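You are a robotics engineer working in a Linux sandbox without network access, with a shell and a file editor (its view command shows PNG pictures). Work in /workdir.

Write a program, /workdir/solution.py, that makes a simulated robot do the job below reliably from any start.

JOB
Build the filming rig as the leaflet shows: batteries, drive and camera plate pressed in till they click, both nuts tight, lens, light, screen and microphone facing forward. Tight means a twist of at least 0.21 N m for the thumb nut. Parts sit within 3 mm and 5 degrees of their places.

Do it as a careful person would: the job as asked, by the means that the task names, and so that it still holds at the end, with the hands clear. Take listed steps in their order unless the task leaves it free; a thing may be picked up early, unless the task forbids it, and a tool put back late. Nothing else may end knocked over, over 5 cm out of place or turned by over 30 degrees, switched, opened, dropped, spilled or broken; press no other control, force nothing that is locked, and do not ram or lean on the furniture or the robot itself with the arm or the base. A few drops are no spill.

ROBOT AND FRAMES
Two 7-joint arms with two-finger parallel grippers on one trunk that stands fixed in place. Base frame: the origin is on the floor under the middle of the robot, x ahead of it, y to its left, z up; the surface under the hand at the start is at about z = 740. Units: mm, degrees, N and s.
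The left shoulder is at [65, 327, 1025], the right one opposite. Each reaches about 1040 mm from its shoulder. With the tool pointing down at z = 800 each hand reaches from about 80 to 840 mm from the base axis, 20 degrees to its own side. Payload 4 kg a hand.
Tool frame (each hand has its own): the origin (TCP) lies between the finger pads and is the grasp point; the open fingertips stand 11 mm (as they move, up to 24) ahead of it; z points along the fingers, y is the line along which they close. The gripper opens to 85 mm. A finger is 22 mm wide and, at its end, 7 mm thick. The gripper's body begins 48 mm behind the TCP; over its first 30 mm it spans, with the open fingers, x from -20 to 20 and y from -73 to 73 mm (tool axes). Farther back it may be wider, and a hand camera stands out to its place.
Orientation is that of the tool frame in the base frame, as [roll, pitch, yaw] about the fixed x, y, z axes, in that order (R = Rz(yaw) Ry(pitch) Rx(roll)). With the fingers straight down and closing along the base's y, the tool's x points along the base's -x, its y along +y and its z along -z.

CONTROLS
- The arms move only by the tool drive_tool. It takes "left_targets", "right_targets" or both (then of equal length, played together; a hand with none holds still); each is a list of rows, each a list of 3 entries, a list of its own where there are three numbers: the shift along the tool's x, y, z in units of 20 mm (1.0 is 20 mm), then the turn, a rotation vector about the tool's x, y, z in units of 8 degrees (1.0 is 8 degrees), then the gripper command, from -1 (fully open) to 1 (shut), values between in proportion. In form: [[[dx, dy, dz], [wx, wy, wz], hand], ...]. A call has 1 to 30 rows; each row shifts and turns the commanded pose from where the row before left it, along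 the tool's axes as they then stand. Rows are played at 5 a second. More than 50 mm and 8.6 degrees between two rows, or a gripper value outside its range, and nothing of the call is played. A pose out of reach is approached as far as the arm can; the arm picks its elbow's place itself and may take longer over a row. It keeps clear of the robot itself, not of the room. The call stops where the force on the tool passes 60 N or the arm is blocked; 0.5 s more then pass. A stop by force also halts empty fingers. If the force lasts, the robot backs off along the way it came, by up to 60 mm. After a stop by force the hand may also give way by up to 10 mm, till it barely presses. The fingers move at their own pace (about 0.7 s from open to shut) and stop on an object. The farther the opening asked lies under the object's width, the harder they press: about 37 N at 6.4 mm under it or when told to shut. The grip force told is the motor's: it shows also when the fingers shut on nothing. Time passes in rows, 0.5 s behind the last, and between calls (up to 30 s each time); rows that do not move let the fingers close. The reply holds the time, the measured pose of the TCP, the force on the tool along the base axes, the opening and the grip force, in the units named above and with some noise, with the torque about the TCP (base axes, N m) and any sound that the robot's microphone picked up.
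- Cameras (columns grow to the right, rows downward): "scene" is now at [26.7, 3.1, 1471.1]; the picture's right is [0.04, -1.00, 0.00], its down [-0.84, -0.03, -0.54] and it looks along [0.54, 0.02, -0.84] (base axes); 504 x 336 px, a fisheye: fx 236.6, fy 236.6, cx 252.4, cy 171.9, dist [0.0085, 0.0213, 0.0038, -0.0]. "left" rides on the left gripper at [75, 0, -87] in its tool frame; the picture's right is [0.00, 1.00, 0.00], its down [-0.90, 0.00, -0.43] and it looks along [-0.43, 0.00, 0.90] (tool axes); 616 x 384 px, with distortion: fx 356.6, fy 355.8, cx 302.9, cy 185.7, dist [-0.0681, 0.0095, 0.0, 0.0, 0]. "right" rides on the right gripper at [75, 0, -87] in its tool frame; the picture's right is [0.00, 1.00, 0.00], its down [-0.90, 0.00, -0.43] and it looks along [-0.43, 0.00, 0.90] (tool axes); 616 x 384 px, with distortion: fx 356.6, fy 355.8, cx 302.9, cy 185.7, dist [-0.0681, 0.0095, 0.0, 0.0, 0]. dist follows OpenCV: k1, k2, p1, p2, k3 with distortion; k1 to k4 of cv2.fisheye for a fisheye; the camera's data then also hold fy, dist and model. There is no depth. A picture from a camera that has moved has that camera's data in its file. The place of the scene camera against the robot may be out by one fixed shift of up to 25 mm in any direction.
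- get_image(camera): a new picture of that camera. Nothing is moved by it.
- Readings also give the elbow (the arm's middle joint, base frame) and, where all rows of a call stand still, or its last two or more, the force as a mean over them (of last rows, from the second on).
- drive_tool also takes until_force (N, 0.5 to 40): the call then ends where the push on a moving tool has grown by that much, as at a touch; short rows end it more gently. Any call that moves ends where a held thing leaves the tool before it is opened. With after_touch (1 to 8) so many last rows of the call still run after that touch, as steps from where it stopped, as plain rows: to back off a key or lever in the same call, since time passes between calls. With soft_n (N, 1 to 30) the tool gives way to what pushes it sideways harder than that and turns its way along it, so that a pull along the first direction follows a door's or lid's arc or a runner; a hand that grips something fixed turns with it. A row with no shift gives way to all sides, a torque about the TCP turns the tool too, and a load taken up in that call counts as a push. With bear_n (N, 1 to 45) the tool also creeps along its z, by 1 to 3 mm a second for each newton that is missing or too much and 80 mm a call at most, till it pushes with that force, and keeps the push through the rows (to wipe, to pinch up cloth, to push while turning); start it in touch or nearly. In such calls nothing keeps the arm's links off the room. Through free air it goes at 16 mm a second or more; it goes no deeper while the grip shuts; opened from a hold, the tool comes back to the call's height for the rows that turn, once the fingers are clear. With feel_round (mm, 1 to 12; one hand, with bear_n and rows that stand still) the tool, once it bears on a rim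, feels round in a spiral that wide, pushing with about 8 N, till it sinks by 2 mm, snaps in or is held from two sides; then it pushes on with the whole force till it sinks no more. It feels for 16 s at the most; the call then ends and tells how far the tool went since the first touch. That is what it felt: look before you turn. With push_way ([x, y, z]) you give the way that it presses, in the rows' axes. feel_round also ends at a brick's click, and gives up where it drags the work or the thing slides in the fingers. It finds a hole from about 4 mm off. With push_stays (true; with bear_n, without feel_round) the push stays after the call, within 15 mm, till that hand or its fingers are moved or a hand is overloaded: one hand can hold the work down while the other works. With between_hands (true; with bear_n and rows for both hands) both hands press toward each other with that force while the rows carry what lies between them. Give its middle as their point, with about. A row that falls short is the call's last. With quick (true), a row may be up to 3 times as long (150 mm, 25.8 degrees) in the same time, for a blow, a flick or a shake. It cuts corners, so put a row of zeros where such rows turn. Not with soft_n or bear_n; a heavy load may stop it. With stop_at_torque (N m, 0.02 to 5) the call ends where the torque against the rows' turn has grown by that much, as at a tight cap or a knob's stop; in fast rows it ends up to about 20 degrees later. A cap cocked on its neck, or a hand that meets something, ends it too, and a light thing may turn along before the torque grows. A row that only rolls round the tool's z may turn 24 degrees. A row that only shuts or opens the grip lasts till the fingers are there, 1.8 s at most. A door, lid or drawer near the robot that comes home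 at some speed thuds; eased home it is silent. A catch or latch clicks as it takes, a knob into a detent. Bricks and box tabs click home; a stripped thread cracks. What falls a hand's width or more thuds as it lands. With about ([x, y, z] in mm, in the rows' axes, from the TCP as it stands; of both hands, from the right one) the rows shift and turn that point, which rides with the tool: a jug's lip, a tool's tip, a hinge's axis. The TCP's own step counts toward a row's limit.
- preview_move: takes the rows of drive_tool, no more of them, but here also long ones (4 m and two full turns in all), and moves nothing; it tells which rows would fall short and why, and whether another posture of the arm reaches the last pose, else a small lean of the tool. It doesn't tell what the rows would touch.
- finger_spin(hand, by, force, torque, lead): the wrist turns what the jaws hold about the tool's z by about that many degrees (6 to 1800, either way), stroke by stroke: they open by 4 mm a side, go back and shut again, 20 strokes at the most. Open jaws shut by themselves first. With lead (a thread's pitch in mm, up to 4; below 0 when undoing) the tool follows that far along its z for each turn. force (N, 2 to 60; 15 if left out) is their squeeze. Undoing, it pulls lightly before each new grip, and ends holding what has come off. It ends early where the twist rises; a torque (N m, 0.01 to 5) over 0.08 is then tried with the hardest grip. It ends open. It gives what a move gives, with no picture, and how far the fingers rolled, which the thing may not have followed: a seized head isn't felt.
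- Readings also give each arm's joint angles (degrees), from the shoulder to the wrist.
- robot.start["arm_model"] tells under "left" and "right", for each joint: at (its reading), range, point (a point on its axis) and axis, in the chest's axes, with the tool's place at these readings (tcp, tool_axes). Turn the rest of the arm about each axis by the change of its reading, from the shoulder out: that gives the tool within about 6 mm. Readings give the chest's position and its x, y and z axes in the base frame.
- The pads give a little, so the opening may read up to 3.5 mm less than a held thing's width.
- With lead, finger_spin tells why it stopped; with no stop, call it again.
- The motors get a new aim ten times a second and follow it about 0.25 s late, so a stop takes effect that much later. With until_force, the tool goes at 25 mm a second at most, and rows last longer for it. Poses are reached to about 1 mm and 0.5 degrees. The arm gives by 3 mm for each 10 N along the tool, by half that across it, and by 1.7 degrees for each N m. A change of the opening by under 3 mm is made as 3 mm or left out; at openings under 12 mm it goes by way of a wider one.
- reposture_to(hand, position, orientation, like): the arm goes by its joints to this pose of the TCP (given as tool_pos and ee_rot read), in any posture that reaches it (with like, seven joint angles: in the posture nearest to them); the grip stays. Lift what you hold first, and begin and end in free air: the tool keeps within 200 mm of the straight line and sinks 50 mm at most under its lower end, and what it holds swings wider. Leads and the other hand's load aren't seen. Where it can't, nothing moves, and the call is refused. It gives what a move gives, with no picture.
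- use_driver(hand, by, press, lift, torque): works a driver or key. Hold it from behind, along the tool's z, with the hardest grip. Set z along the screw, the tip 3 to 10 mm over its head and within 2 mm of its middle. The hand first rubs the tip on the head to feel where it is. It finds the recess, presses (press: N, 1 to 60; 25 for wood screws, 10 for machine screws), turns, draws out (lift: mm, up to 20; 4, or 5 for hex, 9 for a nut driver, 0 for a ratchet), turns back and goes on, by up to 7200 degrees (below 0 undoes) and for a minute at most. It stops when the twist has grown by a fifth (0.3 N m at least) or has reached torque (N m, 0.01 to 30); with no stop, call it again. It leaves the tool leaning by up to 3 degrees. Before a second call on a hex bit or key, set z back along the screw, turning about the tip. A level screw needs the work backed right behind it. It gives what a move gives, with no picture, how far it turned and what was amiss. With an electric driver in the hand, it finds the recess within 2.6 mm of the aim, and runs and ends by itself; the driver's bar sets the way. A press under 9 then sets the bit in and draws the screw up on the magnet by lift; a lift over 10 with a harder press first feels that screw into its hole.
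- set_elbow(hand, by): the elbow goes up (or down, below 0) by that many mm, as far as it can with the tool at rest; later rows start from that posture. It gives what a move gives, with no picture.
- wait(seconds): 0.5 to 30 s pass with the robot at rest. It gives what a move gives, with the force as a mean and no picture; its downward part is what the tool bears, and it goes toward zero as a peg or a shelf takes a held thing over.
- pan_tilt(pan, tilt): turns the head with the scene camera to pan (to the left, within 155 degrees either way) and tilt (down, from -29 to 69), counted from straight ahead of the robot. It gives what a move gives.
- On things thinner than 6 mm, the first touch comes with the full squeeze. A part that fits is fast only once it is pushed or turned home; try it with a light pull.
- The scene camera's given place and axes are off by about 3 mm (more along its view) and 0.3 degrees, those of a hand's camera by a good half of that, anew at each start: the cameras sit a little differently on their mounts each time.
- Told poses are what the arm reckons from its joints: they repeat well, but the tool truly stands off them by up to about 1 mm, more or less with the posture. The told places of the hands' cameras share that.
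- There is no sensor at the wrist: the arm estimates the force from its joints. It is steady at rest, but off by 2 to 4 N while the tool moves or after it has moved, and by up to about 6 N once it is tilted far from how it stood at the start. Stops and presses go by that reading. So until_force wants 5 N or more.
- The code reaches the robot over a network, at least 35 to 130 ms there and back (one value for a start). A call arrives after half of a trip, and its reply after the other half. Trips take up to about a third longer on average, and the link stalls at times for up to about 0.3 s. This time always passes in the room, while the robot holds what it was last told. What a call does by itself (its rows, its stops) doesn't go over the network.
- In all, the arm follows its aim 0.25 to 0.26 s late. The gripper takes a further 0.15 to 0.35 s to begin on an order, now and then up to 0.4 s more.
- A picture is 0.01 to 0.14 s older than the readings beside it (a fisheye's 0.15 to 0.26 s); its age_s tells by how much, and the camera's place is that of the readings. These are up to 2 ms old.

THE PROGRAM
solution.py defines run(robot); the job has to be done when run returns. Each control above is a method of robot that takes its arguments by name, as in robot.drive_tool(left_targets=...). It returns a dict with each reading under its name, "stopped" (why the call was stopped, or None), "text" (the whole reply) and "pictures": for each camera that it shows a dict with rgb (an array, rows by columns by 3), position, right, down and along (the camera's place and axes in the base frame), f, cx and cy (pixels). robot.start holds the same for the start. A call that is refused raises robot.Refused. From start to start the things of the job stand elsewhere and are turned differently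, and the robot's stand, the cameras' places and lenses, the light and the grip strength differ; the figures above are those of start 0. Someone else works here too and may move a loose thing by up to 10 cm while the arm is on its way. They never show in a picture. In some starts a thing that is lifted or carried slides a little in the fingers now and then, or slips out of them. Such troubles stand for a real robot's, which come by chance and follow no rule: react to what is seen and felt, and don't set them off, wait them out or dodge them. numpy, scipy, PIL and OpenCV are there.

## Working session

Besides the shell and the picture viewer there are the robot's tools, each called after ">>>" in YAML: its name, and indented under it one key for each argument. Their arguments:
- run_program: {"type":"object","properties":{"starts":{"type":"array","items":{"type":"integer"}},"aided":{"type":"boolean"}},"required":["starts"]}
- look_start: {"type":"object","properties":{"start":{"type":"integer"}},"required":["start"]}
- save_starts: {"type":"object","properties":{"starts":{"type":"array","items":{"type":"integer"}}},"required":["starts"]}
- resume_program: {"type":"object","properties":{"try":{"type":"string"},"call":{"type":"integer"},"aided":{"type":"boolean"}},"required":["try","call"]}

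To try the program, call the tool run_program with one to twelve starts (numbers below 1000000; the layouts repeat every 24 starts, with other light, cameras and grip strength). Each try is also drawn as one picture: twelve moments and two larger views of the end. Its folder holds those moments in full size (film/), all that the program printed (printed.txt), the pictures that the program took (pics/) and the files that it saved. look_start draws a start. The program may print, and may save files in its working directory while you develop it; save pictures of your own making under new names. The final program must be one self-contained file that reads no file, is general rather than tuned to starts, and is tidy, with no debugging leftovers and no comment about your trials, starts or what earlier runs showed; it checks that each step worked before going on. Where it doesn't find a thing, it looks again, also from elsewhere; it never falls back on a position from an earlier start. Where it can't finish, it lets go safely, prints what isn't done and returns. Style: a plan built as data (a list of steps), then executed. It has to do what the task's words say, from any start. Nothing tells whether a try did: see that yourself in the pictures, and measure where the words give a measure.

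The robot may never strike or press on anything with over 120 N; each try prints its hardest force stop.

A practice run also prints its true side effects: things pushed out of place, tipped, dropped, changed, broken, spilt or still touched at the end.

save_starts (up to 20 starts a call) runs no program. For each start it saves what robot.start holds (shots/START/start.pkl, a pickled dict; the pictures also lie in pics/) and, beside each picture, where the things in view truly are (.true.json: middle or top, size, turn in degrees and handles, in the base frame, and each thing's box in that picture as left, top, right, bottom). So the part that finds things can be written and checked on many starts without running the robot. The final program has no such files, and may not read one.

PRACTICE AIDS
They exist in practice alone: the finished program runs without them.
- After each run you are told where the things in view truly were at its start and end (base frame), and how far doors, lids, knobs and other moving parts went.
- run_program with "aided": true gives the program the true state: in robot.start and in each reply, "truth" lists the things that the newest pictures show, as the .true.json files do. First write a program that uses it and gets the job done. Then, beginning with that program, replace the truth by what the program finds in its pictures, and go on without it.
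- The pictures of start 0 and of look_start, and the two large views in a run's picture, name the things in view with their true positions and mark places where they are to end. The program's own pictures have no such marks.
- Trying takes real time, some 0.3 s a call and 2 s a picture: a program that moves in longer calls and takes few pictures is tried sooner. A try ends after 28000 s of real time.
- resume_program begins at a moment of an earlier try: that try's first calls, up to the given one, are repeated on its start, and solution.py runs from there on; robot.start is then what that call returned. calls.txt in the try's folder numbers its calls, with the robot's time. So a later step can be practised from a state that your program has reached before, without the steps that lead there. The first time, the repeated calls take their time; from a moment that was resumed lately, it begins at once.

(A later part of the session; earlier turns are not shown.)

View /workdir/dev/m.png

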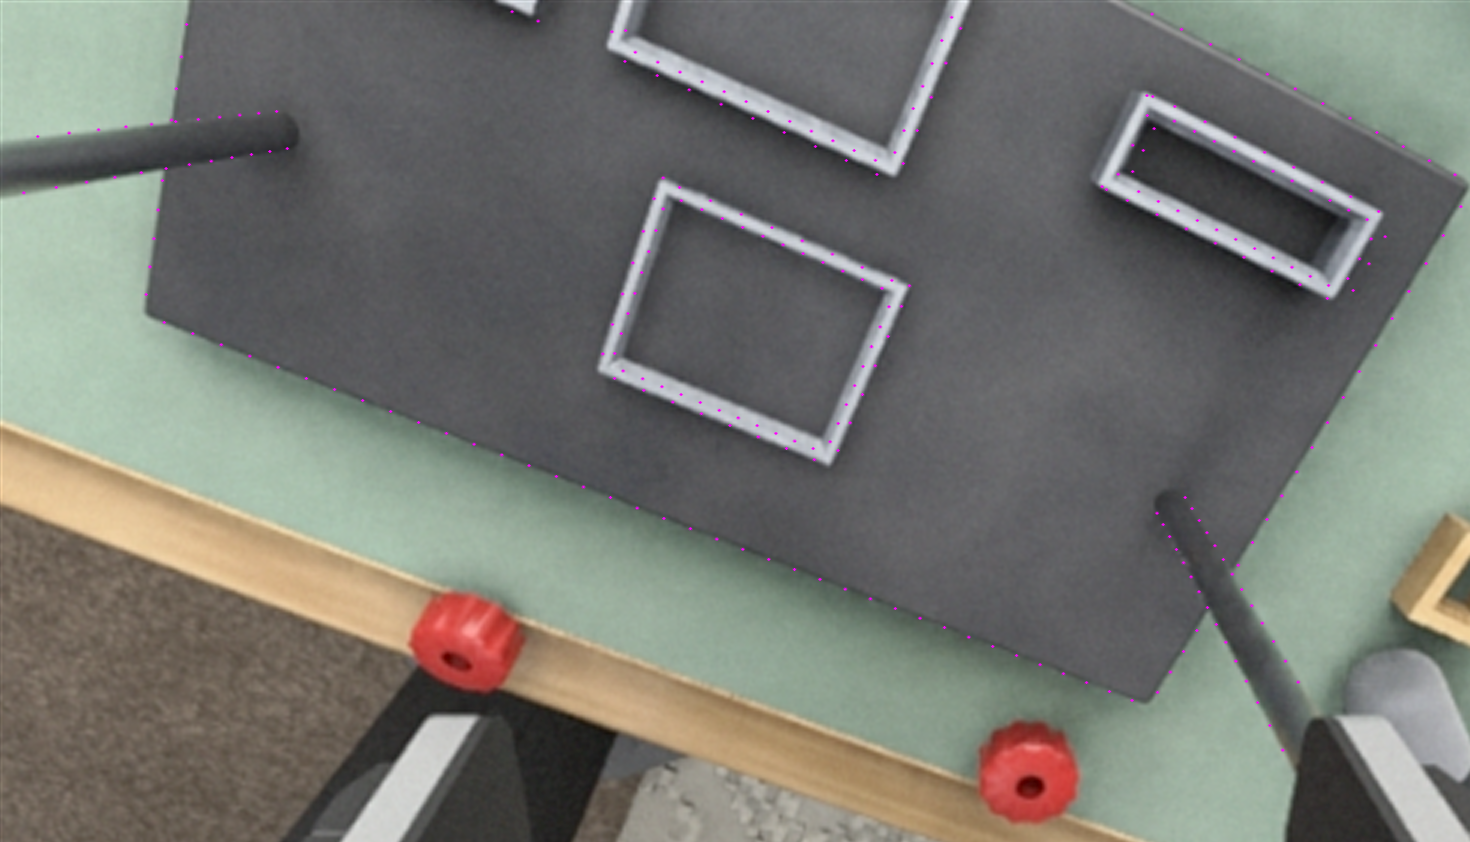

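```bash
cd /workdir && ls -la . src dev runs && wc -l src/*.py
```

```text
.:
total 44
drwxr-xr-x  8 agent agent 4096 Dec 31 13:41 .
drwxr-xr-x 22 root  root  4096 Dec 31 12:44 ..
drwxr-xr-x  2 agent agent 4096 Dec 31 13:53 dev
drwxr-xr-x  2 agent agent 4096 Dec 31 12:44 pics
drwxr-xr-x 13 agent agent 4096 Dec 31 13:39 runs
drwxr-xr-x 26 agent agent 4096 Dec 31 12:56 shots
-rw-r--r--  1 agent agent 6734 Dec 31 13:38 solution.py
drwxr-xr-x  2 agent agent 4096 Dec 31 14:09 src
drwxr-xr-x  3 agent agent 4096 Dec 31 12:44 start0

dev:
total 2384
drwxr-xr-x 2 agent agent    4096 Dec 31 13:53 .
drwxr-xr-x 8 agent agent    4096 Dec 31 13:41 ..
-rw-r--r-- 1 agent agent   37064 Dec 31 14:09 S.py
-rw-r--r-- 1 agent agent     284 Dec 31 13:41 build.py
-rw-r--r-- 1 agent agent    5863 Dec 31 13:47 dims.py
-rw-r--r-- 1 agent agent    4264 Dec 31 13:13 lib0.py
-rw-r--r-- 1 agent agent 1212135 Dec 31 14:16 m.png
-rw-r--r-- 1 agent agent 1137612 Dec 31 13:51 m2.png
-rw-r--r-- 1 agent agent     657 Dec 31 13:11 mont.py
-rw-r--r-- 1 agent agent     461 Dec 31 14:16 t.py
-rw-r--r-- 1 agent agent    1075 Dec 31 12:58 tab.py
-rw-r--r-- 1 agent agent    1806 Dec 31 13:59 tfind.py
-rw-r--r-- 1 agent agent    1870 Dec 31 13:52 util.py

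runs:
total 52
drwxr-xr-x 13 agent agent 4096 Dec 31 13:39 .
drwxr-xr-x  8 agent agent 4096 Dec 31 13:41 ..
drwxr-xr-x  3 agent agent 4096 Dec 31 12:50 002_start1
drwxr-xr-x  4 agent agent 4096 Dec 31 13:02 004_start0
drwxr-xr-x  4 agent agent 4096 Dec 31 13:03 005_start0
drwxr-xr-x  4 agent agent 4096 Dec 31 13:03 005_start1
drwxr-xr-x  4 agent agent 4096 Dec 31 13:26 006_start0
drwxr-xr-x  4 agent agent 4096 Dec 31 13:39 007_start24
drwxr-xr-x  4 agent agent 4096 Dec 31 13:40 007_start25
drwxr-xr-x  4 agent agent 4096 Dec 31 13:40 007_start26
drwxr-xr-x  4 agent agent 4096 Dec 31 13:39 007_start27
drwxr-xr-x  4 agent agent 4096 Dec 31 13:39 007_start28
drwxr-xr-x  4 agent agent 4096 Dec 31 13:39 007_start29

src:
total 52
drwxr-xr-x 2 agent agent  4096 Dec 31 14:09 .
drwxr-xr-x 8 agent agent  4096 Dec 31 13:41 ..
-rw-r--r-- 1 agent agent  2183 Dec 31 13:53 a_geometry.py
-rw-r--r-- 1 agent agent  8977 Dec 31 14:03 b_shapes.py
-rw-r--r-- 1 agent agent  6938 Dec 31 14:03 c_parts.py
-rw-r--r-- 1 agent agent 11292 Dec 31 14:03 d_sight.py
-rw-r--r-- 1 agent agent  7674 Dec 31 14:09 e_find.py
   84 src/a_geometry.py
  181 src/b_shapes.py
  145 src/c_parts.py
  202 src/d_sight.py
  139 src/e_find.py
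  751 total
```

```bash
cd /workdir && cat src/a_geometry.py src/b_shapes.py src/c_parts.py
```

```text
"""Builds the filming rig of the leaflet with two arms and their hand cameras.

Every part is modelled as a few boxes and cylinders. The models are fitted to the
pictures to find the parts, to plan grasps that touch nothing else, and to check each
step. Poses are 4 x 4 matrices; units are mm, degrees, N and N m.
"""
import itertools
from dataclasses import dataclass, field
from functools import cached_property, lru_cache

import cv2
import numpy as np
from scipy import ndimage
from scipy.spatial import ConvexHull
from scipy.spatial.transform import Rotation

# ---------------------------------------------------------------------------- geometry

X, Y, Z = np.eye(3)


def shift(x=0.0, y=0.0, z=0.0):
    pose = np.eye(4)
    pose[:3, 3] = x, y, z
    return pose


def turn(vector):
    """The turn about an axis through the origin, as a rotation vector in degrees."""
    pose = np.eye(4)
    pose[:3, :3] = cv2.Rodrigues(np.radians(np.asarray(vector, float)))[0]
    return pose


def turn_of(pose):
    return Rotation.from_matrix(pose[:3, :3]).as_rotvec(degrees=True)


def placed(position, orientation):
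    pose = orientation.copy()
    pose[:3, 3] = position
    return pose


def inverse(pose):
    result = np.eye(4)
    result[:3, :3] = pose[:3, :3].T
    result[:3, 3] = -pose[:3, :3].T @ pose[:3, 3]
    return result


def apply(pose, points):
    return np.asarray(points) @ pose[:3, :3].T + pose[:3, 3]


def norm(vectors):
    return np.sqrt(np.sum(np.square(vectors), axis=-1))


def unit(vectors):
    return vectors / np.maximum(norm(vectors), 1e-9)[..., None]


def angle_between(a, b):
    return np.degrees(np.arctan2(norm(np.cross(a, b)), np.dot(a, b)))


def swing(a, b):
    """The rotation vector of the shortest turn that takes direction a to b."""
    return unit(np.cross(a, b)) * angle_between(a, b)


def heading(vector):
    return np.degrees(np.arctan2(vector[1], vector[0]))


def wrap(angle):
    return (angle + 180.0) % 360.0 - 180.0


def spaced(half, step, least=1):
    """Evenly spread offsets within plus and minus half."""
    count = max(least, round(2 * half / step))
    return (np.arange(count) + 0.5) * 2 * half / count - half


# ------------------------------------------------------------------------------ shapes

@dataclass
class Solid:
    """A box, or a cylinder if it has an axis. With no thickness it is a mark on a face."""
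    middle: np.ndarray
    half: np.ndarray
    colour: str
    rounding: float = 0.0
    axis: int = None
    facing: np.ndarray = None

    def frame(self):
        return np.roll(np.eye(3), -self.axis, axis=0), self.half[self.axis], self.half[self.axis - 1]

    def ring(self, step):
        (_, u, v), _, radius = self.frame()
        angles = spaced(np.pi, step / radius, 12)
        return np.outer(np.cos(angles), u) + np.outer(np.sin(angles), v)

    def slabs(self):
        """Nine pairs of parallel planes that enclose the solid: normals and half widths."""
        if self.axis is None:
            return np.tile(np.eye(3), (3, 1)), np.tile(self.half, 3)
        (along, u, v), length, radius = self.frame()
        sides = [np.cos(a) * u + np.sin(a) * v for a in np.arange(8) * np.pi / 8]
        return np.array([along] + sides), np.array([length] + [radius] * 8)

    def edges(self, step):
        """Samples of rounded edges: core point, both faces' normals, radius, is a crease."""
        r = self.rounding
        if self.axis is None:
            core = np.maximum(self.half - r, 0)
            for k, i, j in itertools.product(range(3), (-1, 1), (-1, 1)):
                along, u, v = np.roll(np.eye(3), -k, axis=0) * [[1], [i], [j]]
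                if core[k] > 1.4:
                    for s in spaced(core[k] - 0.7, step):
                        yield self.middle + (u + v) * core + s * along, u, v, r, True
            return
        (along, u, v), length, radius = self.frame()
        for out, i in itertools.product(self.ring(step), (-1, 1)):
            yield self.middle + i * (length - r) * along + (radius - r) * out, i * along, out, r, True
        if length > 1.4:
            for s, i, j in itertools.product(spaced(length - r, step), (-1, 1), (-1, 1)):
                yield self.middle + s * along, i * u, j * v, radius, False

    def skin(self, step):
        """Samples of the surface: point and outward normal."""
        if self.axis is None:
            for k, i in itertools.product(range(3), (-1, 1)):
                out, u, v = np.roll(np.eye(3), -k, axis=0)
                for a, b in itertools.product(spaced(self.half @ u, step), spaced(self.half @ v, step)):
                    yield self.middle + i * out * self.half + a * u + b * v, i * out
            return
        (along, u, v), length, radius = self.frame()
        for out, s in itertools.product(self.ring(step), spaced(length, step)):
            yield self.middle + s * along + radius * out, out
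        for a, b, i in itertools.product(spaced(radius, step), spaced(radius, step), (-1, 1)):
            if np.hypot(a, b) < radius:
                yield self.middle + i * length * along + a * u + b * v, i * along


def span(*extents):
    """Middle and half size from three extents, each a (low, high) pair or a centred width."""
    low, high = np.array([e if isinstance(e, tuple) else (-e / 2, e / 2) for e in extents], float).T
    return (low + high) / 2, (high - low) / 2


def around(middle, width):
    return middle - width / 2, middle + width / 2


def box(x, y, z, colour, rounding=0.0, facing=None):
    return Solid(*span(x, y, z), colour, rounding, None, facing)


def post(x, y, z, diameter, colour, rounding=0.0, facing=None):
    return Solid(*span(around(x, diameter), around(y, diameter), z), colour, rounding, 2, facing)


def barrel(x, y, z, diameter, colour, rounding=0.0):
    return Solid(*span(around(x, diameter), y, around(z, diameter)), colour, rounding, 1)


class Shape:
    """A union of solids, sampled for drawing, colour tests and collision tests."""

    def __init__(self, tint, step, solids):
        self.tint = tint
        self.solids = [s for s in solids if s.facing is None]
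        marks = [s for s in solids if s.facing is not None]
        self.normals, self.widths = map(np.array, zip(*(s.slabs() for s in self.solids)))
        self.offsets = np.einsum('ksd,kd->ks', self.normals, [s.middle for s in self.solids])
        self.low = np.min([s.middle - s.half for s in self.solids], axis=0)
        self.high = np.max([s.middle + s.half for s in self.solids], axis=0)
        self.middle, self.radius = (self.low + self.high) / 2, norm(self.high - self.low) / 2
        self._sample_edges(marks, step)
        self._sample_skin(marks, 1.5 * step)

    def _sample_edges(self, marks, step):
        rows = [(*e, k) for k, s in enumerate(self.solids) for e in s.edges(step)]
        core, u, v, radius, crease, owner = map(np.array, zip(*rows))
        corner = core + radius[:, None] * (u + v) * np.where(crease, 1.0, 0.71)[:, None]
        self.corners = core + radius[:, None] * (u + v) * 0.71
        self.hulls = [self.corners[owner == k] if s.axis is not None
                      else s.middle + s.half * list(itertools.product((-1, 1), repeat=3)) for k, s in enumerate(self.solids)]
        free = np.minimum(self.distance(corner + 0.3 * (u - v), owner),
                          self.distance(corner - 0.3 * (u - v), owner)) > 0
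        rows = [(*row, np.cross(row[1], row[2])) for row, keep in zip(rows, free) if keep]
        for mark in marks:
            for point, a, b, _, _ in mark.edges(0.7 * step):
                if max(a @ mark.facing, b @ mark.facing) > 0.5:
                    rows.append((point, mark.facing, mark.facing, 0.0, True, -1, np.cross(a, b)))
        self.edges = [np.array(column) for column in zip(*rows)]

    def _sample_skin(self, marks, step):
        rows = [(*p, s.colour, k) for k, s in enumerate(self.solids) for p in s.skin(step)]
        points, normals, colours, owner = map(np.array, zip(*rows))
        colours = colours.astype('U8')
        for mark in marks:
            inside = np.all(np.abs(points - mark.middle) < mark.half + 0.1, axis=1)
            colours[inside & (normals @ mark.facing > 0.5)] = mark.colour
        keep = self.distance(points + 0.3 * normals, owner) > 0
        self.skin, self.skin_normals, self.skin_colours = points[keep], normals[keep], colours[keep]
        self.points = np.vstack([self.skin, self.corners])

    def _heights(self, points):
        return (points @ self.normals.reshape(-1, 3).T).reshape(len(points), *self.offsets.shape) - self.offsets

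    def distance(self, points, ignore=None):
        """Roughly how far the points lie outside the shape; negative inside."""
        gaps = (np.abs(self._heights(points)) - self.widths).max(axis=2)
        if ignore is not None:
            gaps[np.arange(len(points)), ignore] = 1.0
        return gaps.min(axis=1)

    def hides(self, points, eye, ignore=None):
        """Which points have one of the solids between them and the eye."""
        start = self._heights(points)
        slope = self._heights(eye[None]) - start + 1e-9
        middle, half = -start / slope, (self.widths - 0.2) / np.abs(slope)
        hit = np.maximum((middle - half).max(axis=2), 0) < np.minimum((middle + half).min(axis=2), 1)
        if ignore is not None:
            hit &= np.arange(len(self.solids)) != ignore[:, None]
        return hit.any(axis=1)

    def outline(self, eye):
        """The edge points seen from the eye: place, direction, outward normal, is silhouette."""
        core, u, v, radius, crease, owner, along = self.edges
        a, b = np.sum((eye - core) * u, axis=1), np.sum((eye - core) * v, axis=1)
        rim = (a > radius) != (b > radius)
        seen = rim | (crease & (a > radius))
        reach = np.maximum(np.hypot(a, b), radius + 1e-6)
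        tangent = np.arctan2(b, a) + np.where(a > radius, 1, -1) * np.arccos(radius / reach)
        angle = np.where(rim, tangent, np.pi / 4)[:, None]
        outward = np.cos(angle) * u + np.sin(angle) * v
        points = core + radius[:, None] * outward
        seen[seen] = ~self.hides(points[seen], eye, owner[seen])
        return points[seen], along[seen], outward[seen], rim[seen]


def fingertip(opening):
    """How far the fingertips stand ahead of the TCP; they swing on 57 mm links."""
    return np.sqrt(57.15 ** 2 - (opening / 2 - 5.5) ** 2) - 32.6


@lru_cache(maxsize=None)
def hand_shape(opening, fingers_only=False):
    tip, inner = fingertip(opening), opening / 2
    solids = []
    for width, near, far, low, high in ((22, 0, 7, 38, 0), (18, 7, 13, 36, 5), (27, 2, 21, 44, 34), (30, 2, 31, 62, 41)):
        for side in (-1, 1):
            across = tuple(sorted((side * (inner + near), side * (inner + far))))
            solids.append(box(width, across, (tip - low, tip - high), 'dark'))
    solids.append(box(40, 2 * max(64, inner + 32), (-95, -48), 'dark'))
    if not fingers_only:
        solids += [post(0, 0, (-330, -78), 92, 'dark'), box((-66, 94), 36, (-118, -74), 'dark'),
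                   box((0, 76), 96, (-175, -125), 'white')]
    return Shape('plain', 40.0, solids)


# ------------------------------------------------------------------------------- parts
# A part's frame has z up and its front toward -y, as it sits in the finished rig.

@dataclass
class Pinch:
    """A place to grip: the line the fingers close along, a point on it, the width there."""
    closing: np.ndarray
    point: tuple
    width: float
    depths: tuple
    cost: float = 0.0


@dataclass(eq=False)
class Kind:
    shape: Shape
    pinches: list
    reversible: bool = False
    round_about: np.ndarray = None
    either_way_up: bool = False

    @cached_property
    def symmetries(self):
        """The half turns that leave the part looking and working the same."""
        turns = [0 * Z] + [180 * Z] * self.reversible + [180 * Y] * self.either_way_up
        turns += [180 * X] * (self.reversible and self.either_way_up)
        return [self.turned(vector) for vector in turns]

    def turned(self, vector):
        middle = self.shape.solids[0].middle if self.round_about is None else self.shape.middle
        return shift(*middle) @ turn(vector) @ shift(*-middle)

    def tilt(self, pose):
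        """How far the part is from standing as it does in the rig."""
        if self.round_about is Y:
            return abs(90 - angle_between(pose[:3, 1], Z))
        return min(angle_between((pose @ same)[:3, 2], Z) for same in self.symmetries)

    @cached_property
    def rests(self):
        """The distinct ways the part can lie on a table, its upright one first."""
        if not self.pinches or self.round_about is Y:
            return [np.eye(4)]
        hull = ConvexHull(np.vstack(self.shape.hulls))
        a, b, c = hull.points[hull.simplices].transpose(1, 0, 2)
        normals, areas = hull.equations[:, :3], norm(np.cross(b - a, c - a))
        areas = (normals @ normals.T > 0.985) @ areas
        downs = [-Z]
        for down in normals[np.argsort(-areas)][:np.sum(areas > 0.2 * areas.max())]:
            images = np.array([s[:3, :3] @ d for s in self.symmetries for d in downs])
            axis = self.round_about
            gaps = norm(images - down) if axis is None else np.abs((images - down) @ axis)
            if gaps.min() > 0.25:
                downs.append(down)
        return [turn(swing(down, -Z) if down[2] < 0.999 else 180 * X) for down in downs]


def socket(x, y, width, depth, z):
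    return [box(around(x, width), around(y, depth), z, 'grey'),
            box(around(x, width - 5), around(y, depth - 5), (z[1], z[1]), 'grey', facing=Z)]


def both_sides(near, far):
    return (-far, -near), (near, far)


def foot(y=0.0):
    return box(14.2, around(y, 14.2), (0, 23), 'metal', 1)


BASE = Kind(
    Shape('plain', 7.0, [
        box(270, 150, (0, 12), 'dark', 1),
        *socket(-95, 45, 64.3, 44.3, (12, 20)), *socket(-15, 45, 64.3, 44.3, (12, 20)),
        *socket(87.5, 50, 58.2, 20.3, (12, 25)), *socket(0, -20, 58.3, 46.3, (12, 17)),
        *(post(x, -20, (8, 133), 7.8, 'metal', 2) for x in (-110, 110))]),
    [])
BATTERY = Kind(
    Shape('cell', 4.0, [
        box(56, 36, (0, 26), 'grey', 1.2), box(28.2, 35.6, (26, 26), 'green', facing=Z),
        *(box(28.2, (18 * s, 18 * s), (7, 25.8), 'green', facing=s * Y) for s in (-1, 1))]),
    [Pinch(Y, (0, 0, 18), 36, (8, 5)), Pinch(X, (0, 0, 18), 56, (8, 5), 4),
                        Pinch(Z, (0, 0, 13), 26, (8, 0), 20)], reversible=True)
DRIVE = Kind(
    Shape('blue', 4.0, [
        box(50, 12, (0, 60), 'blue', 2.2)]),
    [Pinch(Y, (0, 0, 40), 12, (18, 10)), Pinch(X, (0, 0, 42), 50, (16, 8, 3, -2), 10)],
             reversible=True, either_way_up=True)
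PLATE = Kind(
    Shape('red', 4.0, [
        box(50, 38, (0, 14), 'red', 1), *(post(x, 0, (10, 20.5), 3.6, 'metal', 1.5) for x in (-15, 15))]),
    [Pinch(Y, (0, 0, 9), 38, (2.5,)), Pinch(X, (0, 0, 9), 50, (2.5,), 4),
                     Pinch(Z, (0, 0, 7), 14, (8, 0), 20)], reversible=True)
CAMERA = Kind(
    Shape('plain', 5.0, [
        box(112, 45, (0, 68), 'dark', 1.5), barrel(0, (-58.5, -20), 35, 48, 'dark', 2.5),
        post(38, 0, (66, 72.5), 19.5, 'dark', 0.5), post(-40, 1.5, (66, 73), 16, 'dark', 0.5),
        post(-22, 1.8, (66, 73), 8.3, 'metal', 0.5)]),
    [*(Pinch(Y, (x, 0, 52), 45, (18, 10)) for x in (-38, 38)), Pinch(X, (0, -40, 35), 48, (12,), 30),
                        *(Pinch(Z, (0, 4, 34), 68, (14, 6), 40),)])
GRIP = Kind(
    Shape('brown', 4.5, [
        post(0, 0, (4, 96), 33, 'brown', 0.5), post(0, 0, (0, 100), 30.3, 'brown'),
        post(0, 0, (100, 100), 8.7, 'metal', facing=Z), post(0, 0, (0, 0), 10, 'metal', facing=-Z)]),
    [Pinch(Y, (0, 0, 80), 33, (18, 12, 6)), Pinch(Y, (0, 0, 25), 33, (12, 6), 20)],
            round_about=Z, either_way_up=True)
BAR = Kind(
    Shape('plain', 5.0, [
        box(256, 36, (0, 8), 'grey'), *(s for x in (-60, 0, 60) for s in socket(x, 0, 22.1, 22.1, (8, 21))),
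        *(post(x, 0, (z, z), 8.4, 'metal', facing=up) for x in (-110, 110) for z, up in ((8, Z), (0, -Z)))]),
    [Pinch(Y, (x, 0, 4), 36, (12, 7, 2.5), abs(x) / 2) for x in (0, -30, 30, -80, 80)], reversible=True)
NUT = Kind(
    Shape('red', 2.5, [
        post(0, 0, (0, 14), 28.3, 'red', 2), post(0, 0, (14, 14), 8.1, 'metal', facing=Z),
        post(0, 0, (0, 0), 8.5, 'metal', facing=-Z)]),
    [Pinch(Y, (0, 0, 7), 29, (4.5, 2))], round_about=Z, either_way_up=True)
LIGHT = Kind(
    Shape('plain', 4.0, [
        box(72, 18, (20, 70.5), 'dark', 1), foot(-2), box(70, (-17, -8), (20, 24.5), 'dark'),
        box(64, (-9, -9), (25, 66.5), 'white', facing=-Y),
        *(box(x, (-16.7, -8), (20, 72), 'dark') for x in both_sides(33.7, 36)),
        *(box(x, (-16.7, -14.6), (20, 72), 'dark') for x in both_sides(28.1, 36))]),
    [Pinch(Y, (0, 0, 52), 18, (18, 10)), Pinch(X, (0, -3, 52), 72, (16, 8, 3), 10)])
RECEIVER = Kind(
    Shape('plain', 3.0, [
        box(36, 18, (22, 56), 'white', 1.8), foot(), box(26, (-9, -9), (34, 51), 'screen', facing=-Y)]),
    [Pinch(Y, (0, 0, 40), 18, (16, 10)), Pinch(X, (0, 0, 42), 36, (16, 8, 3, 0), 4)])
CRADLE = Kind(
    Shape('red', 3.0, [
        box(29.7, 44.4, (20, 24), 'red', 0.7), foot(),
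        *(box(29.7, y, (22, 28), 'red') for y in both_sides(16.4, 22.2)),
        *(box(x, y, (22, 43.5), 'red') for x in both_sides(10.4, 14.85) for y in both_sides(16.4, 22.2))]),
    [Pinch(Y, (0, 0, 25), 44.4, (9, 5)), Pinch(X, (0, 0, 23), 29.7, (7, 4), 3)], reversible=True)
FILTER = Kind(
    Shape('orange', 4.0, [
        box(64, 3, (0, 62), 'orange', 0.3)]),
    [Pinch(Y, (0, 0, 48), 3, (14,)), Pinch(X, (0, 0, 48), 64, (8, 0.5, -4), 15),
                         *(Pinch(Y, (x, 0, 16), 3, (8,), 25) for x in (-18, 18))], reversible=True, either_way_up=True)
MICROPHONE = Kind(
    Shape('plain', 4.0, [
        barrel(0, (-40, 64.5), 0, 19.5, 'dark', 1.5), barrel(0, 30, 0, 24, 'grey', 0.5),
        barrel(0, (-63.5, -40), 0, 26.2, 'grey', 6), barrel(0, (-52, -27.5), 0, 26.2, 'grey', 1)]),
    [Pinch(X, (0, 0, 0), 24, (9, 6))], round_about=Y)
```

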